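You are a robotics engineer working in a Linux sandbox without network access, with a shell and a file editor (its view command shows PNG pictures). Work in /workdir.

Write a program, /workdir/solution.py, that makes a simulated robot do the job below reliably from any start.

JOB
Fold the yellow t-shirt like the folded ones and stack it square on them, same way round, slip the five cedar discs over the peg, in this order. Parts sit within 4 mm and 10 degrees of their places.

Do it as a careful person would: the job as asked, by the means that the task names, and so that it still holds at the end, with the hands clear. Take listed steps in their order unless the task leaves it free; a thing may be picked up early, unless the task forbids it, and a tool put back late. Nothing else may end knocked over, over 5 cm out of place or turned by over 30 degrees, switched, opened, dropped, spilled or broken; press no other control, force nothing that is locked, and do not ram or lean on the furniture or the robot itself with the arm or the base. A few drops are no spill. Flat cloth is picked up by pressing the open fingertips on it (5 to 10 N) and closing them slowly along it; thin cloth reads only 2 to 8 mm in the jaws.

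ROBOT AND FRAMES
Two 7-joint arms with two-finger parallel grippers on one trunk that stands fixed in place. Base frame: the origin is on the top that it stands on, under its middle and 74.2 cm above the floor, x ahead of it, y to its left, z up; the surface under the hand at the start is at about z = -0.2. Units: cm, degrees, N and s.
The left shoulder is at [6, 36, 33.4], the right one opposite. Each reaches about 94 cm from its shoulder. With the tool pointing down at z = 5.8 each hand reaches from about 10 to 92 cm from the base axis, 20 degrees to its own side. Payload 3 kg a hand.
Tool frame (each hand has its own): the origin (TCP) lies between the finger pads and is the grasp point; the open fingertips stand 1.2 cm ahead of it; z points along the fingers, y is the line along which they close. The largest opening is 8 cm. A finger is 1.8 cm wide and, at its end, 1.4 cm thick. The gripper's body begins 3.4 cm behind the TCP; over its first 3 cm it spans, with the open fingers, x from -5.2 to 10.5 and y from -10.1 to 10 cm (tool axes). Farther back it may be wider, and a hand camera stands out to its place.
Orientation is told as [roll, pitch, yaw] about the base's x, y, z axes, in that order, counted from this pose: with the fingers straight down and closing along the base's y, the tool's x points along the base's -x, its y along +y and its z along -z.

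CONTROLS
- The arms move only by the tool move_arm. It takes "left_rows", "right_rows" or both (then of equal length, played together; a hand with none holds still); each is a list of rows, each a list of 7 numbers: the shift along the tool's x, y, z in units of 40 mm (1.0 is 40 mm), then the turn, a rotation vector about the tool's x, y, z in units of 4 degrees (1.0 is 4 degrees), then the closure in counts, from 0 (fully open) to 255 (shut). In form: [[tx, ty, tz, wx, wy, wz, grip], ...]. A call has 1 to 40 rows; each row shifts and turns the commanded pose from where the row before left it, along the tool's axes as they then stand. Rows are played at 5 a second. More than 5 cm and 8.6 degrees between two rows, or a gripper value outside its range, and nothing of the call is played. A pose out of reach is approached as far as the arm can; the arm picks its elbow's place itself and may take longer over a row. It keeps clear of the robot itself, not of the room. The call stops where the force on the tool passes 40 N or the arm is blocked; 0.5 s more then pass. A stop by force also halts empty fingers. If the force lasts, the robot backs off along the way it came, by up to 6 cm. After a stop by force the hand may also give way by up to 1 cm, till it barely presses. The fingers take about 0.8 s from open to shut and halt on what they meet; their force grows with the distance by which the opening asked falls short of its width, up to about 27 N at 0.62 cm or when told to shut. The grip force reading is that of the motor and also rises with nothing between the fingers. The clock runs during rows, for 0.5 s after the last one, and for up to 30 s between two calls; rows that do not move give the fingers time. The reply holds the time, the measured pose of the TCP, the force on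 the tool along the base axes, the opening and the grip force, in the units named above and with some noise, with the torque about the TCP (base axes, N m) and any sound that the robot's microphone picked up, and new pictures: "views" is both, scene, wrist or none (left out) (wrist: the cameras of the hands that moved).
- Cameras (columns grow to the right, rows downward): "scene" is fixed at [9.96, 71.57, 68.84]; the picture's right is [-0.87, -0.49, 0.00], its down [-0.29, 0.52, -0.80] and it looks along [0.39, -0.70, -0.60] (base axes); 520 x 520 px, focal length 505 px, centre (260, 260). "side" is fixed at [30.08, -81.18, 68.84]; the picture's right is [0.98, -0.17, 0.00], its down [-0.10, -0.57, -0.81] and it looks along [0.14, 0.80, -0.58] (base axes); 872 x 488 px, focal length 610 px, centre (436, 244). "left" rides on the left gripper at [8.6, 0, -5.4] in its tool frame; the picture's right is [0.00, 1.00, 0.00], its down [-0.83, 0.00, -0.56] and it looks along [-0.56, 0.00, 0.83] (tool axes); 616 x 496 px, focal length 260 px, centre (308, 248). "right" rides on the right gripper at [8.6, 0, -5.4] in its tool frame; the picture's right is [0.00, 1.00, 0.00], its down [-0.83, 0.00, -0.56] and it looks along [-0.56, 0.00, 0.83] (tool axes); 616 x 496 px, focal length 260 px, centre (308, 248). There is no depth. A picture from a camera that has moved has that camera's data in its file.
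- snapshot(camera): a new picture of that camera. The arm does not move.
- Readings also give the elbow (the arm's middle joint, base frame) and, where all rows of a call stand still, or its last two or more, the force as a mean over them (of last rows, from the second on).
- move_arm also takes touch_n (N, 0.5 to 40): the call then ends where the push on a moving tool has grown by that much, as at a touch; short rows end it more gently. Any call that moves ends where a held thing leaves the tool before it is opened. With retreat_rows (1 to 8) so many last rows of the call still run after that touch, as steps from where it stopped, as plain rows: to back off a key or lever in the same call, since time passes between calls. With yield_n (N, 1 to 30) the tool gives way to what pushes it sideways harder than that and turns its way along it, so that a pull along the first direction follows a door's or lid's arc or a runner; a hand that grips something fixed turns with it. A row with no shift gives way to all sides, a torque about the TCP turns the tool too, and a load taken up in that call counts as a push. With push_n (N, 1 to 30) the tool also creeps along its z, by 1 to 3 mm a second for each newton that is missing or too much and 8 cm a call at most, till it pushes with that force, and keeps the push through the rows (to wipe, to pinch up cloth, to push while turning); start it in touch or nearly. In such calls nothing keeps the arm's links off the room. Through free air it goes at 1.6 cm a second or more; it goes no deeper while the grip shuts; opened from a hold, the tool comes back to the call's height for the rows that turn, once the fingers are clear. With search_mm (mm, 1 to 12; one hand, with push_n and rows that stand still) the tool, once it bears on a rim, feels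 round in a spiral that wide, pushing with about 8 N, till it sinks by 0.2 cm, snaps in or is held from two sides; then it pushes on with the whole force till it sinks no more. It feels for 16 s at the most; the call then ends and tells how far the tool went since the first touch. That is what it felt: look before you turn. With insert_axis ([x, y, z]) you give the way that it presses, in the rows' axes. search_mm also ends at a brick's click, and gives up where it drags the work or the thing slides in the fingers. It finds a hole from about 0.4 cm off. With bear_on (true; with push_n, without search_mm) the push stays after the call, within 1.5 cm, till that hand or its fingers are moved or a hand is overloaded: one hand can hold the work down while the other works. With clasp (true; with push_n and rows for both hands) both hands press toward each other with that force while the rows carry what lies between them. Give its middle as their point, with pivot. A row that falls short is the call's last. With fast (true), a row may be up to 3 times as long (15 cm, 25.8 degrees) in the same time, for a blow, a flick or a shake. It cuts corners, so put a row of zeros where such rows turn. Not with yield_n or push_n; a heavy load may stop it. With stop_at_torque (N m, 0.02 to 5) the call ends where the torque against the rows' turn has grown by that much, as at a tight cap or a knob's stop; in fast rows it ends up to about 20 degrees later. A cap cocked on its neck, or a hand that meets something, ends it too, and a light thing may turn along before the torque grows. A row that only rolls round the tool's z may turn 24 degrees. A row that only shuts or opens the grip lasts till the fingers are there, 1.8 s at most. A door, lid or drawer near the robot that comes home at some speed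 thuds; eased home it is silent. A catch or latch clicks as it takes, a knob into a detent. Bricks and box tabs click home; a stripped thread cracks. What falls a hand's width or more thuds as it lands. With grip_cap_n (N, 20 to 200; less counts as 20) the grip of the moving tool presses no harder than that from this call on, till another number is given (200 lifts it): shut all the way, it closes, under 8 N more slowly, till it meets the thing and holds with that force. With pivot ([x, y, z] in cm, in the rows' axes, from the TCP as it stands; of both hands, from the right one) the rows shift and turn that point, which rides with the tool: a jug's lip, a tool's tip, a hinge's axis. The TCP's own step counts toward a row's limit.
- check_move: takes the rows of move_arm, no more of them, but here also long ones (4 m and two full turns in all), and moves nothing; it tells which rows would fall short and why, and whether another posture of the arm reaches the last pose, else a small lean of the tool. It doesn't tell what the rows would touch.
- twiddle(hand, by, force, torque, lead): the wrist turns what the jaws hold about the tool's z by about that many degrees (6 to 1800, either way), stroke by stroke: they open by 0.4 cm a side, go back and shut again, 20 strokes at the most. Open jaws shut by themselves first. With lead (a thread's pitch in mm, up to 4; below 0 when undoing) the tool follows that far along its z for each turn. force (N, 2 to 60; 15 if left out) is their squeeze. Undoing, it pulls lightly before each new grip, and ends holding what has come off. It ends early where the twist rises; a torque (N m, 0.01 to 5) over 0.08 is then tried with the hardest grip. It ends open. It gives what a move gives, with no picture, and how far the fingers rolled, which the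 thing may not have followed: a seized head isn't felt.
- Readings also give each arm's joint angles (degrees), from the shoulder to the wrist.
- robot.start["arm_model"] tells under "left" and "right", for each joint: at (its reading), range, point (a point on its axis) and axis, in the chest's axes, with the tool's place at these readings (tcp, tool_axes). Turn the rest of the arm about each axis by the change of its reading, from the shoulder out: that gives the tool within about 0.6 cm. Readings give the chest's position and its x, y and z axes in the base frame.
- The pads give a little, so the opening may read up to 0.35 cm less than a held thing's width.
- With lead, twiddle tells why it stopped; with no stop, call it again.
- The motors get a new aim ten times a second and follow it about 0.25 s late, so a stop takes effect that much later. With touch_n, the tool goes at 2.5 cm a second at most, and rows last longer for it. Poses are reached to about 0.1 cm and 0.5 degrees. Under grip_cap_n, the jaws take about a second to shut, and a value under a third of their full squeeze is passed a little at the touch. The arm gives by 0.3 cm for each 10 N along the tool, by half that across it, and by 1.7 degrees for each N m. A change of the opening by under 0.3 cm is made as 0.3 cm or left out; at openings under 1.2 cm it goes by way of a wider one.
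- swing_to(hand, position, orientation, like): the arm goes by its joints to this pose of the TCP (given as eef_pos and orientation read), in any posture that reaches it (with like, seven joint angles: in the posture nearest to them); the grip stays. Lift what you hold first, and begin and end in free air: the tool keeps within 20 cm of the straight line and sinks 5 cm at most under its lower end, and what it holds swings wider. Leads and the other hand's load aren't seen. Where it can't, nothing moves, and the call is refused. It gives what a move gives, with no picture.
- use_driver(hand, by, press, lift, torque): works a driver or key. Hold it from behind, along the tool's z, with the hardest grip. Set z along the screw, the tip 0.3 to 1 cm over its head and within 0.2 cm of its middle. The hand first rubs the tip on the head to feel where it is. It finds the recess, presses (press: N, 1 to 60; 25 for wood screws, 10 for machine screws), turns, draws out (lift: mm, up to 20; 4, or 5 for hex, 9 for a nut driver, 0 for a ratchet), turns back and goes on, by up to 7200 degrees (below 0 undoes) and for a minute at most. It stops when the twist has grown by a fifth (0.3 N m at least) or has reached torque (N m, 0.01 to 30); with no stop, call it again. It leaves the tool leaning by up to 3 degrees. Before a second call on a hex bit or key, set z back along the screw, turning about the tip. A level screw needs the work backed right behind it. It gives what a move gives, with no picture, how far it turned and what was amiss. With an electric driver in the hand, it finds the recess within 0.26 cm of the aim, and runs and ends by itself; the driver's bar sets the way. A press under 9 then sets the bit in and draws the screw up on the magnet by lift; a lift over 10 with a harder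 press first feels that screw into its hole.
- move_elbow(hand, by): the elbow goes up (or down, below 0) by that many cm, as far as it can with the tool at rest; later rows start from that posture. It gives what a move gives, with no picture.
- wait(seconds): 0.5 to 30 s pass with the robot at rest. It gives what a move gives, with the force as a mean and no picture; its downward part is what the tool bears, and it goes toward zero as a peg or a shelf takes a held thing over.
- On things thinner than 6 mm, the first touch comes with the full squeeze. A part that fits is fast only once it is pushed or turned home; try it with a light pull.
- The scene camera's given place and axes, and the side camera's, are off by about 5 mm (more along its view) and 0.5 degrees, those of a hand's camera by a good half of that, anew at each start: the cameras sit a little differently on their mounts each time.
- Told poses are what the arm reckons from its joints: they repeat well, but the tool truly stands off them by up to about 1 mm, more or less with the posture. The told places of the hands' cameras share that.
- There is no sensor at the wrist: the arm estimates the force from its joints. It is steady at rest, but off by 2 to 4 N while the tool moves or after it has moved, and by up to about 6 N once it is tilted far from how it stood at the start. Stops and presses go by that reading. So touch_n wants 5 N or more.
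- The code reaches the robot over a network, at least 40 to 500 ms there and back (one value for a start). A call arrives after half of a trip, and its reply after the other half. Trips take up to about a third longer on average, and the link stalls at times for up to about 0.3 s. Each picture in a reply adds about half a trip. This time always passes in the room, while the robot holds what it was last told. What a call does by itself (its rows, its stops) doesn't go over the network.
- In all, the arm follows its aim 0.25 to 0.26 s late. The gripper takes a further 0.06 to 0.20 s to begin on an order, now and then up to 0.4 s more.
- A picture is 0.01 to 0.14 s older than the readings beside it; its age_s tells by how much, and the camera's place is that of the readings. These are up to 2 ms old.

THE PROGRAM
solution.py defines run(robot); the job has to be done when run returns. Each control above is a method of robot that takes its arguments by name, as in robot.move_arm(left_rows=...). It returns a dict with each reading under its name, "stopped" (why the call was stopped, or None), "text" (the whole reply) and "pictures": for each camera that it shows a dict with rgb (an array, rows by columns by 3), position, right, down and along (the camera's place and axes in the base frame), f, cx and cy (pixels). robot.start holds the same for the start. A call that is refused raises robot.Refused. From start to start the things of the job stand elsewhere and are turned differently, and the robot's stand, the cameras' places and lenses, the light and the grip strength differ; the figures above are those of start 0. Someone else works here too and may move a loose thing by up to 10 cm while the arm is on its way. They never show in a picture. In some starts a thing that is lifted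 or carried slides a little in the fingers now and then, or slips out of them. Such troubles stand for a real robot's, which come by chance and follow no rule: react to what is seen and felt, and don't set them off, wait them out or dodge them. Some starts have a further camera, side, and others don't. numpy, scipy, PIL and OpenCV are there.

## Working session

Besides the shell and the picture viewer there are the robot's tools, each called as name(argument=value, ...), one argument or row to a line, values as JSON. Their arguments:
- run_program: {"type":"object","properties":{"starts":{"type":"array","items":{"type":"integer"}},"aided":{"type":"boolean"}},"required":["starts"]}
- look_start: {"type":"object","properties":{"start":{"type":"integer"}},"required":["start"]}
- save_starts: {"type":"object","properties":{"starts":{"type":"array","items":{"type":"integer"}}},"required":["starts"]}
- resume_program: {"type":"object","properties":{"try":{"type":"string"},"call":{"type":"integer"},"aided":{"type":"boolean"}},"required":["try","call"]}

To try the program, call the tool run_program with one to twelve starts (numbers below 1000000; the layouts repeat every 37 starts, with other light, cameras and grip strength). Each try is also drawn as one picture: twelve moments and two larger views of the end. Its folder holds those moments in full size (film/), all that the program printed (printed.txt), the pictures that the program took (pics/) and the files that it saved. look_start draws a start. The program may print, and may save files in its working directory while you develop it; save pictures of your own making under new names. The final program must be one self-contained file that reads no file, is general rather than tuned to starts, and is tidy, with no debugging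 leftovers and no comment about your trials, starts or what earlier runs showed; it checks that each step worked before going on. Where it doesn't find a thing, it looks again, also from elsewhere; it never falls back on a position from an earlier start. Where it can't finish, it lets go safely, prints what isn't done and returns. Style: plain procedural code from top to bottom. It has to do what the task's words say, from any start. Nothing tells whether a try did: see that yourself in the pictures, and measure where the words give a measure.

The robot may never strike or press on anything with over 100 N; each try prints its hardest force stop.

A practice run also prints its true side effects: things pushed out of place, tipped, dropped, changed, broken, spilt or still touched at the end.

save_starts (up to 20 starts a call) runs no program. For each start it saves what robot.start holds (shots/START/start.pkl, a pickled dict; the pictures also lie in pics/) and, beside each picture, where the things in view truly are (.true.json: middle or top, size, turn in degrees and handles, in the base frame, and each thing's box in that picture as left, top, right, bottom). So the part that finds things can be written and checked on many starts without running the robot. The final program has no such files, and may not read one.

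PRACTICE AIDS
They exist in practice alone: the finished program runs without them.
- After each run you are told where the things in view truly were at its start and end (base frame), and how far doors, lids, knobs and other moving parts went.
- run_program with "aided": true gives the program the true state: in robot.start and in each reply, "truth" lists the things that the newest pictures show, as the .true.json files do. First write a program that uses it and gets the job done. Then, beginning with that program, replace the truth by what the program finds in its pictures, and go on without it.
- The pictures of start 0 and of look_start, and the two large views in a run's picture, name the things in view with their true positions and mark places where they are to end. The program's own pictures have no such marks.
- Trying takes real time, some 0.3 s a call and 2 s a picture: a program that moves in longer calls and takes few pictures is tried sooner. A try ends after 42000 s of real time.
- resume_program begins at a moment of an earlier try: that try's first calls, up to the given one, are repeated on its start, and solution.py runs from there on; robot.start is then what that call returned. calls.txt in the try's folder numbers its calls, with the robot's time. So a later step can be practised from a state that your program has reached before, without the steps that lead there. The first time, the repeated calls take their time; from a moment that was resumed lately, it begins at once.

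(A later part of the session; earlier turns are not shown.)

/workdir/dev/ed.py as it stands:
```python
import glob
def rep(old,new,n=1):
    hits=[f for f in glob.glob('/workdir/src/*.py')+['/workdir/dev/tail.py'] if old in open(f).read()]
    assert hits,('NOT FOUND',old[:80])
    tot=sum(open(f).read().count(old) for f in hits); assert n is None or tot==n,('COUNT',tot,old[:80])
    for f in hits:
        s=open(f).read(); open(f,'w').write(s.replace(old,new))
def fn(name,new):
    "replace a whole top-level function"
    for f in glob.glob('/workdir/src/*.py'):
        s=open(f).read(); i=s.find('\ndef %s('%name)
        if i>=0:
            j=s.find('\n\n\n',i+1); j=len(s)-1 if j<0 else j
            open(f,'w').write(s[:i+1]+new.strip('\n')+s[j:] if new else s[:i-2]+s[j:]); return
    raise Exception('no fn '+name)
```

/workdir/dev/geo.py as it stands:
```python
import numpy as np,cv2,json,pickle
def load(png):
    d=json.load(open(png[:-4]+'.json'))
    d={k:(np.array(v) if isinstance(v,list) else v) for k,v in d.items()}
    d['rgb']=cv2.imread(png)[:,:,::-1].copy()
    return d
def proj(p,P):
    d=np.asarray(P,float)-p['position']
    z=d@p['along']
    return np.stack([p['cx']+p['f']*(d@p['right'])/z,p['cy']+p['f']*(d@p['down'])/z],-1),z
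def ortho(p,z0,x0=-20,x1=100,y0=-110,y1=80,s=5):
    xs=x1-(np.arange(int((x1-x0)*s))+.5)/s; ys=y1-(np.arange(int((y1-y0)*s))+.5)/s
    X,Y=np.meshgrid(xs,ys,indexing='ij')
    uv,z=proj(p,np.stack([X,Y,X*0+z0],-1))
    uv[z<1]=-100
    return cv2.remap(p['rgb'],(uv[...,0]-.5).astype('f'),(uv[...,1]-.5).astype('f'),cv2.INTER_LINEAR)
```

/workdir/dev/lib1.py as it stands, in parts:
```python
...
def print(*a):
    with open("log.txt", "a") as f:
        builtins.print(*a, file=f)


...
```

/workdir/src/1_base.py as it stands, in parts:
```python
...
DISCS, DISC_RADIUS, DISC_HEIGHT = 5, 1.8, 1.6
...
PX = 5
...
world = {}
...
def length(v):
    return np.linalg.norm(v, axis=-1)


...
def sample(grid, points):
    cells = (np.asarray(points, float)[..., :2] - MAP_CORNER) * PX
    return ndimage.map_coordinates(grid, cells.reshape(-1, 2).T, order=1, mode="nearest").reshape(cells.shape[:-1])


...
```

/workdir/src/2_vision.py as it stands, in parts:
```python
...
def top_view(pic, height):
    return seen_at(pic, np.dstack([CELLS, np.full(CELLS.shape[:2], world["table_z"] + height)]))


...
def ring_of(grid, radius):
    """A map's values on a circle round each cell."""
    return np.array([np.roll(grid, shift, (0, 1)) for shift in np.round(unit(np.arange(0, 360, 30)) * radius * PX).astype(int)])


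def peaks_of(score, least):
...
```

run_program(
  starts=[26,370,11,20,69,49],
  aided=true,
)

```text
start 26: the program ran to its end; ended at 753 s after 756 calls; force stops 0; side effects: none; picture: runs/019_start26/film.png
truly, at the start (base frame, cm): yellow t-shirt middle [39.7, -41.2, 2.4], its own corners (two of the hem, then the upper outer ends) [[36.3, -40.8, 0.2], [38.3, -42.5, -0.5], [40.8, -51.6, -0.6], [41.9, -31.1, -0.5]], the middle of its top edge [44.3, -41.7, -0.5], 21% lying open; cedar disc middle [17.2, -3.9, 0.7], turned -125.0 degrees; cedar disc middle [16.4, 4.8, 0.9], turned 115.0 degrees; cedar disc middle [16.5, 12.6, 0.9], turned 81.0 degrees; cedar disc middle [13.8, 19.8, 0.7], turned -130.0 degrees; cedar disc middle [15.6, 27.7, 0.8], turned -63.0 degrees; folded green t-shirt middle [44.5, 13.2, 3.3], turned 82.0 degrees; folded blue t-shirt middle [44.7, 14.0, 1.1], turned 80.0 degrees; washing board middle [40.6, 14.3, 4.1], turned 81.0 degrees; orange towel middle [55.5, 39.1, 1.8], its own corners [[57.1, 47.0, -0.2], [45.6, 38.8, 0.8], [63.7, 32.7, -0.4], [53.2, 45.6, 4.7]], 24% lying open
truly, at the end (base frame, cm): yellow t-shirt middle [39.7, -41.2, 2.4], its own corners (two of the hem, then the upper outer ends) [[36.3, -40.8, 0.2], [38.3, -42.5, -0.5], [40.8, -51.6, -0.6], [41.9, -31.1, -0.5]], the middle of its top edge [44.3, -41.7, -0.5], 21% lying open; cedar disc middle [26.2, 16.4, 0.9], turned -53.0 degrees; cedar disc middle [26.3, 16.5, 2.5], turned -174.0 degrees; cedar disc middle [26.3, 16.5, 4.1], turned 132.0 degrees; cedar disc middle [26.2, 16.5, 5.7], turned 159.0 degrees; cedar disc middle [13.9, 29.2, 0.1], turned -38.0 degrees
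False

start 370: the program crashed; ended at 580 s after 309 calls; force stops 0; side effects: none; picture: runs/019_start370/film.png
truly, at the start (base frame, cm): yellow t-shirt middle [41.6, -52.9, 3.0], its own corners (two of the hem, then the upper outer ends) [[38.4, -54.0, 0.8], [40.9, -54.7, 0.1], [47.3, -61.6, 0.0], [39.1, -42.9, 0.1]], the middle of its top edge [46.0, -51.3, 0.1], 21% lying open; cedar disc middle [11.9, -19.7, 1.3], turned 84.0 degrees; cedar disc middle [10.3, -9.7, 1.5], turned 96.0 degrees; cedar disc middle [9.6, -3.1, 1.5], turned 96.0 degrees; cedar disc middle [8.9, 3.5, 1.5], turned 96.0 degrees; cedar disc middle [4.3, 12.6, 1.2], turned 67.0 degrees; folded green t-shirt middle [36.6, 4.6, 3.8], turned 97.0 degrees; folded blue t-shirt middle [36.6, 5.5, 1.7], turned 94.0 degrees; washing board middle [32.4, 4.7, 4.7], turned 96.0 degrees
truly, at the end (base frame, cm): yellow t-shirt middle [41.6, -52.9, 3.0], its own corners (two of the hem, then the upper outer ends) [[38.4, -54.0, 0.8], [40.9, -54.7, 0.1], [47.3, -61.6, 0.0], [39.1, -42.9, 0.1]], the middle of its top edge [46.0, -51.3, 0.1], 21% lying open; cedar disc middle [18.2, 3.3, 1.5], turned -179.0 degrees; cedar disc middle [18.1, 3.3, 3.1], turned -172.0 degrees; cedar disc middle [18.1, 3.3, 6.3], turned -173.0 degrees; cedar disc middle [18.1, 3.2, 7.9], turned 178.0 degrees; cedar disc middle [18.1, 3.2, 4.7], turned 163.0 degrees; folded green t-shirt middle [36.6, 4.6, 3.8], turned 97.0 degrees; washing board middle [32.5, 4.7, 4.7], turned 96.0 degrees; folded blue t-shirt middle [36.6, 5.5, 1.7], turned 94.0 degrees; cedar board middle [9.6, -3.0, 0.3], turned 96.0 degrees; orange towel middle [40.6, 32.5, 2.4], its own corners [[40.1, 40.6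, 0.4], [31.0, 29.7, 1.4], [50.1, 28.4, 0.2], [36.6, 38.2, 5.3]], 24% lying open
Traceback (most recent call last):
  File "solution.py", line 1385, in run
    print(thread_discs())
          ~~~~~~~~~~~~^^
  File "solution.py", line 1238, in outer
    out = inner(*a, **k)
  File "solution.py", line 1188, in thread_discs
    discs += [disc for disc in look_for_discs(count < DISCS and not discs) if all(length(disc - seen) > 2.5 for seen in discs)]
                               ~~~~~~~~~~~~~~^^^^^^^^^^^^^^^^^^^^^^^^^^^^^
  File "solution.py", line 1060, in look_for_discs
    for offset in [(-5, -25), (-5, 18), (18, -24), (18, 10), (5, -50), (-16, -14)] * everywhere:
                  ~~~~~~~~~~~~~~~~~~~~~~~~~~~~~~~~~~~~~~~~~~~~~~~~~~~~~~~~~~~~~~~~~^~~~~~~~~~~~
TypeError: can't multiply sequence by non-int of type 'numpy.bool'

start 11: the program crashed; ended at 323 s after 212 calls; force stops 0; side effects: none; picture: runs/019_start11/film.png
truly, at the start (base frame, cm): yellow t-shirt middle [52.2, -36.6, 2.3], its own corners (two of the hem, then the upper outer ends) [[48.9, -37.3, 0.1], [51.4, -38.3, -0.6], [57.0, -45.8, -0.7], [50.7, -26.3, -0.6]], the middle of its top edge [56.8, -35.4, -0.6], 21% lying open; cedar disc middle [18.4, -3.3, 0.7], turned 55.0 degrees; cedar disc middle [17.7, 6.6, 0.8], turned 100.0 degrees; cedar disc middle [16.6, 13.2, 0.8], turned 100.0 degrees; cedar disc middle [15.4, 19.7, 0.8], turned 100.0 degrees; cedar disc middle [14.3, 26.2, 0.8], turned 100.0 degrees; folded green t-shirt middle [42.9, 22.8, 3.1], turned 101.0 degrees; folded blue t-shirt middle [42.8, 23.6, 1.0], turned 98.0 degrees; washing board middle [38.8, 22.6, 4.0], turned 100.0 degrees; orange towel middle [44.9, 50.9, 1.7], its own corners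 [[43.9, 58.9, -0.3], [35.6, 47.4, 0.7], [54.7, 47.5, -0.5], [40.6, 56.3, 4.6]], 24% lying open
truly, at the end (base frame, cm): yellow t-shirt middle [52.2, -36.6, 2.3], its own corners (two of the hem, then the upper outer ends) [[48.9, -37.3, 0.1], [51.4, -38.3, -0.6], [57.0, -45.8, -0.7], [50.7, -26.3, -0.6]], the middle of its top edge [56.8, -35.4, -0.6], 21% lying open; cedar disc middle [24.6, 20.1, 0.8], turned 121.0 degrees; cedar disc middle [24.6, 20.2, 2.4], turned 151.0 degrees; cedar disc middle [24.5, 20.2, 4.0], turned 162.0 degrees; cedar disc middle [24.5, 20.1, 5.6], turned 169.0 degrees; cedar disc middle [24.5, 20.1, 7.2], turned 166.0 degrees; folded green t-shirt middle [42.9, 22.8, 3.1], turned 101.0 degrees; washing board middle [38.8, 22.6, 4.0], turned 100.0 degrees; folded blue t-shirt middle [42.9, 23.7, 1.0], turned 98.0 degrees; cedar board middle [16.5, 13.2, -0.4], turned 100.0 degrees; orange towel middle [44.9, 50.9, 1.7], its own corners [[43.9, 58.9, -0.3], [35.6, 47.4, 0.7], [54.7, 47.5, -0.5], [40.6, 56.3, 4.6]], 24% lying open
Traceback (most recent call last):
  File "solution.py", line 1385, in run
    print(thread_discs())
          ~~~~~~~~~~~~^^
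  File "solution.py", line 1238, in outer
    out = inner(*a, **k)
  File "solution.py", line 1188, in thread_discs
    discs += [disc for disc in look_for_discs(count < DISCS and not discs) if all(length(disc - seen) > 2.5 for seen in discs)]
                               ~~~~~~~~~~~~~~^^^^^^^^^^^^^^^^^^^^^^^^^^^^^
  File "solution.py", line 1060, in look_for_discs
    for offset in [(-5, -25), (-5, 18), (18, -24), (18, 10), (5, -50), (-16, -14)] * everywhere:
                  ~~~~~~~~~~~~~~~~~~~~~~~~~~~~~~~~~~~~~~~~~~~~~~~~~~~~~~~~~~~~~~~~~^~~~~~~~~~~~
TypeError: can't multiply sequence by non-int of type 'numpy.bool'

start 20: the program crashed; ended at 366 s after 209 calls; force stops 0; side effects: none; picture: runs/019_start20/film.png
truly, at the start (base frame, cm): yellow t-shirt middle [51.1, -49.4, 2.9], its own corners (two of the hem, then the upper outer ends) [[48.0, -50.7, 0.7], [50.6, -51.2, 0.0], [57.4, -57.7, 0.0], [47.9, -39.5, 0.0]], the middle of its top edge [55.4, -47.4, 0.1], 21% lying open; cedar disc middle [13.4, -10.7, 1.3], turned 14.0 degrees; cedar disc middle [15.8, -4.8, 1.5], turned 100.0 degrees; cedar disc middle [11.2, 1.6, 1.3], turned 162.0 degrees; cedar disc middle [13.5, 8.2, 1.5], turned 100.0 degrees; cedar disc middle [13.5, 16.6, 1.5], turned 27.0 degrees; folded green t-shirt middle [41.0, 11.3, 3.8], turned 101.0 degrees; folded blue t-shirt middle [40.9, 12.2, 1.7], turned 99.0 degrees; washing board middle [36.8, 11.1, 4.7], turned 100.0 degrees
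truly, at the end (base frame, cm): yellow t-shirt middle [51.1, -49.4, 2.9], its own corners (two of the hem, then the upper outer ends) [[48.0, -50.7, 0.7], [50.6, -51.2, 0.0], [57.4, -57.7, 0.0], [47.9, -39.5, 0.0]], the middle of its top edge [55.4, -47.4, 0.1], 21% lying open; cedar disc middle [22.6, 8.6, 3.1], turned 96.0 degrees; cedar disc middle [22.7, 8.6, 1.5], turned 177.0 degrees; cedar disc middle [22.7, 8.5, 4.7], turned -120.0 degrees; cedar disc middle [22.6, 8.7, 6.3], turned 179.0 degrees; cedar disc middle [22.7, 8.6, 7.9], turned 102.0 degrees; folded green t-shirt middle [41.0, 11.3, 3.8], turned 101.0 degrees; washing board middle [36.9, 11.1, 4.7], turned 100.0 degrees; folded blue t-shirt middle [41.0, 12.2, 1.7], turned 99.0 degrees; cedar board middle [14.6, 1.7, 0.3], turned 100.0 degrees; orange towel middle [42.9, 39.5, 2.4], its own corners [[41.9, 47.5, 0.4], [33.6, 35.9, 1.4], [52.7, 36.1, 0.2], [38.6, 44.8, 5.2]], 24% lying open
Traceback (most recent call last):
  File "solution.py", line 1385, in run
    print(thread_discs())
          ~~~~~~~~~~~~^^
  File "solution.py", line 1238, in outer
    out = inner(*a, **k)
  File "solution.py", line 1188, in thread_discs
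    discs += [disc for disc in look_for_discs(count < DISCS and not discs) if all(length(disc - seen) > 2.5 for seen in discs)]
                               ~~~~~~~~~~~~~~^^^^^^^^^^^^^^^^^^^^^^^^^^^^^
  File "solution.py", line 1060, in look_for_discs
    for offset in [(-5, -25), (-5, 18), (18, -24), (18, 10), (5, -50), (-16, -14)] * everywhere:
                  ~~~~~~~~~~~~~~~~~~~~~~~~~~~~~~~~~~~~~~~~~~~~~~~~~~~~~~~~~~~~~~~~~^~~~~~~~~~~~
TypeError: can't multiply sequence by non-int of type 'numpy.bool'

start 69: the program ran to its end; ended at 49 s after 42 calls; force stops 1, the hardest at 61 N; side effects: none; picture: runs/019_start69/film.png
truly, at the start (base frame, cm): yellow t-shirt middle [55.2, -56.3, 2.4], its own corners (two of the hem, then the upper outer ends) [[52.3, -58.1, 0.2], [55.0, -58.2, -0.5], [62.7, -63.6, -0.6], [50.6, -47.1, -0.5]], the middle of its top edge [59.2, -53.8, -0.5], 22% lying open; cedar disc middle [25.8, -19.7, 0.7], turned -82.0 degrees; cedar disc middle [29.3, -8.1, 0.9], turned 179.0 degrees; cedar disc middle [28.1, -3.0, 0.9], turned 88.0 degrees; cedar disc middle [25.1, 4.3, 0.8], turned 32.0 degrees; cedar disc middle [27.0, 11.8, 0.9], turned -178.0 degrees; folded green t-shirt middle [55.9, 0.8, 3.2], turned 89.0 degrees; folded blue t-shirt middle [56.0, 1.7, 1.1], turned 86.0 degrees; washing board middle [51.8, 1.5, 4.1], turned 88.0 degrees
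truly, at the end (base frame, cm): yellow t-shirt middle [55.2, -56.3, 2.4], its own corners (two of the hem, then the upper outer ends) [[52.3, -58.1, 0.2], [55.0, -58.2, -0.5], [62.7, -63.6, -0.6], [50.6, -47.1, -0.5]], the middle of its top edge [59.2, -53.8, -0.5], 22% lying open; cedar disc middle [25.8, -19.7, 0.7], turned -82.0 degrees; cedar disc middle [29.3, -8.1, 0.9], turned 179.0 degrees; cedar disc middle [28.1, -3.0, 0.9], turned 88.0 degrees; cedar disc middle [25.1, 4.3, 0.8], turned 32.0 degrees; cedar disc middle [27.0, 11.8, 0.9], turned -178.0 degrees; orange towel middle [63.8, 27.9, 1.8], its own corners [[64.5, 35.9, -0.2], [53.9, 26.4, 0.8], [72.6, 22.5, -0.4], [60.7, 34.1, 4.7]], 24% lying open; folded green t-shirt middle [55.9, 0.8, 3.2], turned 89.0 degrees; washing board middle [51.8, 1.5, 4.1], turned 88.0 degrees; folded blue t-shirt middle [56.0, 1.7, 1.1], turned 86.0 degrees; cedar board middle [28.1, -3.0, -0.3], turned 88.0 degrees
no survey

start 49: the program crashed; ended at 409 s after 249 calls; force stops 0; side effects: none; picture: runs/019_start49/film.png
truly, at the start (base frame, cm): yellow t-shirt middle [47.8, -36.9, 2.3], its own corners (two of the hem, then the upper outer ends) [[44.5, -37.3, 0.1], [46.8, -38.5, -0.6], [51.6, -46.6, -0.6], [47.4, -26.6, -0.6]], the middle of its top edge [52.5, -36.2, -0.6], 22% lying open; cedar disc middle [17.1, -5.1, 0.9], turned 95.0 degrees; cedar disc middle [16.6, 1.5, 0.9], turned 95.0 degrees; cedar disc middle [14.2, 8.0, 0.9], turned 91.0 degrees; cedar disc middle [13.2, 14.0, 0.9], turned 175.0 degrees; cedar disc middle [11.2, 20.6, 0.6], turned 9.0 degrees; folded green t-shirt middle [43.1, 15.3, 3.2], turned 96.0 degrees; folded blue t-shirt middle [43.2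, 16.1, 1.1], turned 93.0 degrees; washing board middle [39.0, 15.4, 4.1], turned 95.0 degrees; orange towel middle [47.8, 43.1, 1.7], its own corners [[47.5, 51.1, -0.3], [38.2, 40.4, 0.7], [57.2, 38.8, -0.5], [43.9, 48.8, 4.6]], 24% lying open
truly, at the end (base frame, cm): yellow t-shirt middle [47.8, -36.9, 2.3], its own corners (two of the hem, then the upper outer ends) [[44.5, -37.3, 0.1], [46.8, -38.5, -0.6], [51.6, -46.6, -0.6], [47.4, -26.6, -0.6]], the middle of its top edge [52.5, -36.2, -0.6], 22% lying open; cedar disc middle [24.5, 14.2, 0.9], turned 165.0 degrees; cedar disc middle [24.5, 14.3, 2.5], turned 162.0 degrees; cedar disc middle [24.6, 14.3, 4.1], turned 118.0 degrees; cedar disc middle [24.6, 14.3, 5.7], turned -49.0 degrees; cedar disc middle [24.6, 14.2, 7.3], turned 80.0 degrees; folded green t-shirt middle [43.2, 15.2, 3.2], turned 96.0 degrees; washing board middle [39.0, 15.4, 4.1], turned 95.0 degrees; folded blue t-shirt middle [43.2, 16.1, 1.1], turned 93.0 degrees; cedar board middle [16.1, 8.2, -0.3], turned 94.0 degrees; orange towel middle [47.8, 43.1, 1.7], its own corners [[47.5, 51.1, -0.3], [38.2, 40.4, 0.7], [57.2, 38.8, -0.5], [43.9, 48.8, 4.6]], 24% lying open
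Traceback (most recent call last):
  File "solution.py", line 1385, in run
    print(thread_discs())
          ~~~~~~~~~~~~^^
  File "solution.py", line 1238, in outer
    out = inner(*a, **k)
  File "solution.py", line 1188, in thread_discs
    discs += [disc for disc in look_for_discs(count < DISCS and not discs) if all(length(disc - seen) > 2.5 for seen in discs)]
                               ~~~~~~~~~~~~~~^^^^^^^^^^^^^^^^^^^^^^^^^^^^^
  File "solution.py", line 1060, in look_for_discs
    for offset in [(-5, -25), (-5, 18), (18, -24), (18, 10), (5, -50), (-16, -14)] * everywhere:
                  ~~~~~~~~~~~~~~~~~~~~~~~~~~~~~~~~~~~~~~~~~~~~~~~~~~~~~~~~~~~~~~~~~^~~~~~~~~~~~
TypeError: can't multiply sequence by non-int of type 'numpy.bool'
```

```bash
cd /workdir; cut -c1-200 runs/019_start69/log.txt; echo; awk '/slip_over_peg True/{n++} n>=4' runs/019_start26/log.txt | grep -v "find_peg" | cut -c1-210 | head -12; for s in 370 11 20 49; do echo == $s;  grep "False \[\|FAILED\|REFUS\|remark\|grasp None" runs/019_start$s/log.txt | cut -c1-220; done
```

```text
[  3.3    4]    find_peg [37.81, 2.07, 9.6]
[  3.3    4] look o01 area 311 whole (0.22, 9.4)
[  5.7    8]    remark: ['right hand short: row 5 (row 5: the arm would meet the other arm; short by 7.3 cm and 14.0 degrees)'] [8.01, 3.01] [[6, 0, 22, 121, 6, 71, -46]]
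[  7.7   10]    remark: ['right hand short: row 2 (row 2: the arm would meet the other arm; short by 7.2 cm and 14.0 degrees)'] [8.01, 3.01] [[6, 0, 22, 121, 7, 70, -46]]
[ 12.5   14]    remark: ['right hand short: row 2 (row 2: the arm would meet the other arm; short by 7.3 cm and 14.0 degrees)'] [8.01, 3.01] [[28, 0, -1, 122, 6, 70, -45]]
[ 12.5   14]    GO FAILED {'right': ([39.0, 27.0, 15.2, 152.4, 0.0, 0.0], [49.4, -11.7, 30.4, 69.5, 12.7, -0.1], 8.1, [13.1, -32.4, 65.1])}
[ 17.1   19]    find_peg [37.63, 1.93, 9.6]
[ 17.1   19] look o02 area 312 whole (0.22, 9.4)
[ 21.7   22]    remark: ['right hand short: row 5 (row 5: the arm would meet the other arm; short by 7.0 cm and 14.0 degrees)', 'stopped in row 5 (left hand): the force on the tool passed its limit at
[ 21.7   22]    GO FAILED {'right': ([39.0, 27.0, 15.2, 152.4, 0.0, 0.0], [50.4, -15.6, 32.0, 62.2, 15.4, -1.8], 8.1, [20.8, -48.1, 59.9])}
[ 26.0   27]    find_peg [37.68, 2.25, 9.6]
[ 26.0   28] look o03 area 309 whole (0.22, 9.4)
[ 28.3   29]    remark: ['right hand short: row 5 (row 5: the arm would meet the other arm; short by 2.9 cm and 6.0 degrees)'] [8.01, 2.99] [[-51, 42, 94, 120, -35, 76, -19]]
[ 31.3   31]    remark: ['right hand short: row 1 (row 1: the arm would meet the other arm; short by 2.9 cm and 6.0 degrees)'] [8.01, 2.99] [[-52, 20, 89, 122, -14, 68, -34]]
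[ 33.6   33]    remark: ['right hand short: row 1 (row 1: the arm would meet the other arm; short by 2.8 cm and 6.0 degrees)'] [8.01, 2.99] [[-51, 42, 94, 120, -34, 76, -19]]
[ 33.6   33]    GO FAILED {'right': ([39.0, 27.0, 15.2, 152.4, 0.0, 0.0], [48.3, -7.9, 28.8, 78.4, 11.5, -0.2], 8.1, [25.5, -46.8, 57.3])}
[ 37.7   37]    remark: ['left hand short: row 4 (row 4: the arm is stretched; short by 2.8 cm and 0.0 degrees)'] [8.01, 8.01] [[23, 49, 1, 27, 12, 128, 29]]
[ 39.5   38]    remark: ['left hand short: row 1 (row 1: the arm is stretched; short by 2.6 cm and 0.0 degrees)'] [8.01, 8.01] [[23, 49, 1, 27, 12, 128, 29]]
[ 41.4   39]    remark: ['left hand short: row 1 (row 1: the arm is stretched; short by 2.7 cm and 0.0 degrees)'] [8.01, 8.01] [[23, 50, 1, 26, 12, 128, 29]]
[ 41.4   39]    GO FAILED {'left': ([65.3, 5.0, 43.4, 0.0, 26.2, 0.0], [63.0, 6.3, 43.2, 0.2, 26.2, -0.2], -3.8, [33.0, 24.4, 47.5]), 'right': ([65.3, -45.0, 41.4, 0.0, 26.2, 0.0], [65.2, -45.0, 41.4,
[ 41.4   39]    REFUSED [65.3, 5.0, 43.4] [0.0, 26.2, 0.0] it found no way there; nothing moved
[ 46.2   43]    REFUSED [65.3, 5.0, 43.4] [0.0, 26.2, 0.0] it found no way there; nothing moved
[ 46.2   43]    SWING FAILED left [65.3, 5.0, 43.4, 0.0, 26.2, 0.0] -3.8 None
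[ 46.2   43]    REFUSED [65.3, 5.0, 43.4] [0.0, 26.2, 0.0] it found no way there; nothing moved
[ 48.2   44]    REFUSED [65.3, 5.0, 43.4] [0.0, 26.2, 0.0] it found no way there; nothing moved
[ 48.2   44]    SWING FAILED left [65.3, 5.0, 43.4, 0.0, 26.2, 0.0] -3.8 None
[ 48.2   45] survey False z 0.00 [55.8, 0.9] -2.0 [21.5, 18.2] work [51.1, -41.1] -2.0 {'centre': [55.9, 0.8, 3.2], 'yaw': 89.0} [-0.7, 8.9]

[366.2  406]    slip_over_peg True [8.0, 5.57]
[372.0  412]    discs [[15.1, 28.3], [25.9, 17.1]] err [0.8, 0.6]
[372.0  413] plan_grasp ('right', [15.4, 27.9, 1.0, 170.0, 23.6, -10.3], -0.4) 1 right hand would fall short: row 1, 2 (row 1: joint 7 at its end (1 is at the shoulder); short by 8.4 cm and 94.0 degrees; anothe
[379.4  419]    discs [] err []
[379.4  419]    reach False [21.1, 25.4, 17.0, 170.0, 23.6, -10.2]  
[383.0  422]    fetch_disc False [8.0, 5.57]
[388.9  427]    discs [[15.1, 28.6]] err [1.0]
[393.1  431]    discs [[15.2, 28.3], [26.0, 17.0]] err [0.7, 0.6]
[393.1  432] plan_grasp ('right', [15.5, 27.9, 1.0, 110.0, 14.2, -21.4], -0.5) 1 right hand would fall short: row 2 (row 2: the arm would meet the robot's body; short by 0.5 cm and 0.0 degrees; no clear posture
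[399.8  437]    discs [[15.5, 27.3]] err [0.4]
[407.9  444]    touch True z 2.65 [15.81, 26.9] [-1.3, 1.1, -0.1] 5.57
[409.1  445]    reach True [15.9, 26.8, 2.2, 110.1, 14.0, -21.5] 2 right hand would fall short: row 3, 4 (row 3: the arm would meet the robot's body; short by 1.0 cm and 0.0 degrees; no clear posture reaches th
== 370
[146.8  145]    REFUSED [36.0, -20.0, 17.0] [0.1, 12.0, 100.3] it found no way there; nothing moved
[146.8  145]    REFUSED [44.0, -22.0, 30.0] [0.2, 12.2, 100.2] it found no way there; nothing moved
[146.8  146]    REFUSED [44.0, -22.0, 30.0] [0.1, 12.0, 100.3] it found no way there; nothing moved
[146.8  146]    REFUSED [36.0, -20.0, 17.0] [0.1, 12.0, 100.3] it found no way there; nothing moved
[146.8  146]    SWING FAILED right [36.0, -20.0, 17.0, 100.3, -2.0, 11.8] 4.7 None
[170.7  179]    fetch_disc False [5.56, 5.56]
[397.2  450]    reach False [8.9, 3.6, 17.6, 230.1, 0.1, -0.1] 6 right hand would fall short: row 2, 3, 4 (row 2: the arm would meet the robot's body; short by 7.5 cm and 0.0 degrees; another posture of the arm reaches t
[402.2  452]    fetch_disc False [5.56, 5.6]
[433.7  479]    remark: ["stopped in row 7 (left hand): the arm was blocked (arm near the robot's body)"] [5.56, 8.0] []
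[443.8  491]    remark: ['stopped in row 1 (left hand): the held thing left the tool'] [0.0, 8.0] []
[447.6  495]    fetch_disc False [5.6, 8.0]
[487.0  528]    grip_centred False [5.6, 6.52]
== 11
[ 96.7   97]    remark: ['the right tool went since the first touch: [-0.04, -0.1, -4.6]', 'stopped in row 8 (right hand): it sank and bears again, or is held from two sides'] [8.0, 3.54] []
== 20
== 49
[ 62.6   57]    remark: ['stopped in row 3 (right hand): the held thing left the tool'] [8.0, 0.0] []
[ 62.6   57]    GO FAILED {'right': ([16.9, -5.0, 17.4, 109.7, -0.0, 0.1], [16.9, -5.1, 9.4, 109.6, 0.1, 0.0], 2.0, [11.9, -31.0, 65.1])}
[ 65.1   58]    fetch_disc False [8.0, 5.54]
[280.1  306]    fetch_disc False [8.0, 5.65]
```

```bash
cd /workdir && awk '$0>="[385" && $0<"[500"' runs/019_start370/log.txt | grep -v "find_peg" | cut -c1-200; grep -B6 "280.1" runs/019_start49/log.txt | cut -c1-160; grep -A4 "280.1" runs/019_start49/log.txt | cut -c1-160; grep " 36[4-9]\.. s" runs/019_start26/calls.txt;  grep " 4[23].\.. s" runs/019_start370/calls.txt | tr '\n' ' '; ls runs/019_start370/film
```

```text
[389.9  441]    discs [[8.7, 3.9], [18.0, 3.6]] err [0.5, 0.3]
[389.9  442] plan_grasp ('right', [8.9, 3.6, 1.6, 230.0, 0.0, -0.0], 0.0) 1 right hand would fall short: row 1, 2 (row 1: the arm would meet the robot's body; short by 5.2 cm and 41.0 degrees; another
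[397.2  448]    discs [[9.3, 3.7]] err [0.5]
[397.2  450]    reach False [8.9, 3.6, 17.6, 230.1, 0.1, -0.1] 6 right hand would fall short: row 2, 3, 4 (row 2: the arm would meet the robot's body; short by 7.5 cm and 0.0 degrees; another posture 
[402.2  452]    fetch_disc False [5.56, 5.6]
[408.3  458]    discs [[8.5, 4.5]] err [1.1]
[412.0  461]    discs [[8.7, 3.9], [18.0, 3.6]] err [0.4, 0.3]
[418.5  467] plan_grasp ('left', [8.9, 3.6, 1.6, -130.0, 0.0, -0.0], 0.0) 1 left hand would fall short: row 1, 2 (row 1: the arm would meet the robot's body; short by 52.3 cm and 98.0 degrees; another
[427.9  475]    discs [[9.1, 3.6]] err [0.2]
[433.7  479]    remark: ["stopped in row 7 (left hand): the arm was blocked (arm near the robot's body)"] [5.56, 8.0] []
[433.7  479]    touch True z 2.86 [9.08, 3.57] [-0.2, 0.2, 1.7] 5.56
[434.7  480]    reach True [9.1, 3.6, 3.0, -130.3, -0.1, -0.3]  
[443.8  491]    remark: ['stopped in row 1 (left hand): the held thing left the tool'] [0.0, 8.0] []
[443.8  491]    touch True z 2.90 [35.94, -20.03] [0.4, 1.0, 1.2] 0.0
[447.6  495]    fetch_disc False [5.6, 8.0]
[460.4  505]    discs [[35.5, -19.6]] err [0.3]
[464.0  509]    discs [[18.0, 3.6]] err [0.3]
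[470.3  515]    discs [[35.5, -20.4]] err [0.5]
[477.0  520]    touch False z 1.52 [35.52, -20.37] [-2.4, -1.1, 0.7] 6.48
[477.0  520]    reach True [35.5, -20.4, 1.5, 117.9, 0.1, 0.0]  
[487.0  528]    grip_centred False [5.6, 6.52]
[493.2  534]    discs [[33.1, -25.8]] err [0.4]
[496.9  538]    discs [[18.0, 3.6]] err [0.3]
[496.9  538] plan_grasp ('right', [33.1, -25.8, 1.6, 0.0, 12.0, 0.0], 3.8)  
[254.0  281]    find_peg [24.33, 14.52, 8.91]
[254.0  281]    discs [[11.0, 20.7], [13.0, 14.2], [24.5, 14.5]] err [0.2, 0.3, 0.1]
[254.0  282] plan_grasp ('right', [13.1, 14.1, 0.9, 140.0, -0.0, 0.0], 1.6)  
[258.7  286]    discs [[13.1, 14.0], [11.1, 20.4]] err [0.1, 0.2]
[264.2  290]    touch True z 2.03 [13.07, 14.07] [-1.0, 0.3, 0.2] 5.56
[265.0  291]    reach True [13.0, 14.0, 1.4, 139.9, -0.1, -0.1]  
[280.1  306]    fetch_disc False [8.0, 5.65]
[280.1  306]    fetch_disc False [8.0, 5.65]
[285.5  311]    discs [[11.1, 20.6], [21.9, 8.9]] err [0.1, 0.3]
[289.6  314]    find_peg [24.22, 14.47, 8.91]
[289.6  314]    discs [[11.0, 20.7], [24.5, 14.5], [21.9, 8.8]] err [0.3, 0.1, 0.2]
[289.6  314] plan_grasp ('right', [22.0, 8.8, 0.9, 70.0, -6.5, -17.9], 1.7)  
188 364.9 s move_arm
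189 366.2 s move_arm
190 367.8 s move_arm
191 368.9 s move_arm
219 420.1 s move_arm 220 427.9 s swing_to 221 428.2 s snapshot 222 428.8 s check_move 223 431.5 s move_arm 224 433.7 s move_arm 225 434.7 s move_arm 226 436.5 s move_arm 227 438.6 s move_arm 00_0s.png
01_26s.png
02_56s.png
03_90s.png
04_116s.png
05_147s.png
06_188s.png
07_239s.png
08_298s.png
09_397s.png
10_490s.png
11_580s.png
```

```bash
cd /workdir && cat > /tmp/e.py <<'E'
import sys; sys.path.insert(0,'/workdir/dev')
from ed import *
fn('find_discs','''
def find_discs(pic, height=2.2, on_rim=False):
    """The middles of orange rings whose tops are at about this height over the table, or of any small orange spots."""
    rgb, seen = top_view(pic, height)
    orange = cv2.GaussianBlur(rgb[..., 0] - rgb[..., 1], (0, 0), 0.12 * PX) * seen
    ring, around = np.sort(ring_of(orange, 1.2), axis=0), np.sort(ring_of(orange, DISC_RADIUS + 0.9), axis=0)
    score = np.minimum(ring[1] - orange, 1.3 * (ring[1] - around[6])) / (abs(ring[6]) + 15)
    if on_rim:
        spot = cv2.GaussianBlur(orange, (0, 0), 0.8 * PX)
        score = (spot - around[10]) / (abs(spot) + 15) * ring_of(seen, 3).all(0)
    return peaks_of(score * (world["on_table"] > 0), 0.25)
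''')
E
python3 /tmp/e.py && cat > dev/tblob.py <<'E'
import sys,glob,pickle,numpy as np
sys.path.insert(0,'/workdir/dev')
import geo
exec(''.join(open(f).read() for f in sorted(glob.glob('/workdir/src/*.py'))))
for run in sys.argv[1:]:
    world.update(pickle.load(open('/workdir/runs/%s/world.pkl'%run,'rb')))
    print(run,np.round(world['peg'],1))
    for f in sorted(glob.glob('/workdir/runs/%s/pics/*_right.png'%run))[3:]:
        pic=geo.load(f)
        if abs(pic['position'][2]-world['table_z']-38)>1: continue
        a=find_discs(pic); b=find_discs(pic,2.2,True)
        ok=lambda d: length(d-world['peg'][:2])>2.4 and length(d-pic['position'][:2])<28
        extra=[np.round(d,1).tolist() for d in b if ok(d) and all(length(d-e)>2 for e in a)]
        print(' ',f[-13:-10],sum(map(ok,a)),sum(map(ok,b)),extra or '',end=';')
    print()
E
python3 dev/tblob.py 019_start49 019_start370 019_start20 018_start13 018_start384 018_start32 019_start11
```

```text
019_start49 [24.5 14.4  8.9]
  023 5 5 ;  034 5 5 ;  052 3 3 ;  056 5 5 ;  101 4 4 ;  143 3 3 ;  184 2 2 ;  207 1 1 ;  210 2 2 ;  249 1 1 ;  288 0 0 ;
019_start370 [18.3  3.4  9.6]
  022 5 5 ;  036 5 5 ;  085 4 4 ;  115 0 0 ;  118 4 4 ;  160 3 3 ;  200 2 2 ;  239 1 1 ;  255 0 0 ;  258 1 1 ;  282 1 1 ;  285 0 0 ;  302 1 1 ;  305 0 0 ;  342 0 0 ;  354 0 0 ;
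019_start20 [22.8  8.6  9.5]
  022 5 5 ;  036 5 5 ;  082 4 4 ;  125 3 3 ;  165 2 2 ;  207 1 1 ;  246 0 0 ;
018_start13 [19.2 13.   9.2]
  035 5 5 ;  075 2 2 ;  116 4 4 ;  156 3 3 ;  172 0 0 ;  175 3 3 ;  190 0 0 ;  193 3 3 ;  234 2 2 ;  273 1 1 ;  288 0 0 ;  291 1 1 ;  330 0 0 ;
018_start384 [21.6 -1.3  9.2]
  046 5 5 ;  089 4 4 ;  130 3 3 ;  170 2 2 ;  209 1 1 ;  224 0 0 ;  227 1 1 ;  245 0 0 ;  248 1 1 ;  286 0 0 ;
018_start32 [22.5 -2.8  9.3]
  031 5 5 ;  079 4 4 ;  142 1 2 [[40.5, -56.0]];  162 3 3 ;  200 2 2 ;  237 1 1 ;  278 0 0 ;
019_start11 [24.9 19.8  8.9]
  025 5 5 ;  036 5 5 ;  081 4 4 ;  124 3 3 ;  165 2 2 ;  206 1 1 ;  247 0 0 ;
```

```bash
cd /workdir && cat > dev/tblob.py <<'E'
import sys,glob,pickle,numpy as np
sys.path.insert(0,'/workdir/dev')
import geo
exec(''.join(open(f).read() for f in sorted(glob.glob('/workdir/src/*.py'))))
S={}
_p=peaks_of
def peaks_of(score,least):
    S['s']=score; return _p(score,0.12)
for run in sys.argv[1:]:
    world.update(pickle.load(open('/workdir/runs/%s/world.pkl'%run,'rb')))
    D=[];SC=[];X=[]
    for f in sorted(glob.glob('/workdir/runs/%s/pics/*t.png'%run))[8:]:
        pic=geo.load(f)
        ok=lambda d: length(d-world['peg'][:2])>2.4 and length(d-pic['position'][:2])<(28 if pic['position'][2]>35 else 19)
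        a=[d for d in find_discs(pic) if ok(d) and sample(S['s'],d)>.25]; b=[d for d in find_discs(pic,1.6,True) if ok(d)]
        for d in a:
            e=min([length(d-x) for x in b]+[9]); D.append(e); SC.append(sample(S['s'],d))
        X+=[(f[-13:-10],np.round(d,1).tolist(),round(float(sample(S['s'],d)),2)) for d in b if all(length(d-e)>2 for e in a)]
    print(run,'diff',np.round(np.percentile(D,[50,90,100]),2),'score',np.round(np.percentile(SC,[0,10,50]),2),X)
E
python3 dev/tblob.py 019_start49 019_start370 019_start20 018_start13 018_start384 018_start32 019_start11
```

```text
019_start49 diff [0.22 0.4  0.65] score [0.21 0.25 0.35] [('052', [18.7, 6.6], 0.12), ('106', [18.5, 6.3], 0.11)]
019_start370 diff [0.15 0.28 6.08] score [-0.12  0.33  0.38] [('244', [22.4, 1.2], 0.09), ('/26', [22.0, 1.3], 0.16), ('/26', [-1.2, 7.2], 0.08)]
019_start20 diff [0.24 0.36 0.58] score [0.21 0.27 0.34] []
018_start13 diff [0.19 0.43 9.  ] score [0.   0.26 0.32] [('040', [9.6, -7.5], 0.11), ('190', [17.7, 1.4], 0.11), ('/23', [4.0, 30.2], 0.12), ('288', [17.9, 1.3], 0.11)]
018_start384 diff [0.25 0.4  6.57] score [0.18 0.28 0.33] [('029', [16.6, -68.9], 0.19), ('029', [23.4, -69.0], 0.19), ('227', [18.2, -5.9], 0.11), ('/23', [17.4, -8.8], -0.09)]
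018_start32 diff [0.21 0.42 0.87] score [0.   0.3  0.42] [('026', [34.0, -14.8], 0.11), ('028', [33.9, -14.8], 0.1), ('131', [3.6, -0.3], 0.13), ('131', [15.2, 2.5], 0.13), ('133', [15.3, 2.5], 0.12), ('142', [40.5, -56.4], 0.28), ('142', [34.1, -14.7], 0.11), ('145', [48.3, -25.3], 0.11), ('166', [10.2, 0.1], 0.41), ('166', [15.4, 3.4], 0.16), ('204', [9.7, -0.2], 0.39), ('204', [3.2, -1.5], 0.16), ('204', [14.9, 2.2], 0.14), ('220', [27.8, -38.7], 0.1), ('278', [28.3, -13.1], 0.12)]
019_start11 diff [0.22 0.44 0.92] score [0.   0.29 0.34] [('210', [23.4, 25.2], 0.14)]
```

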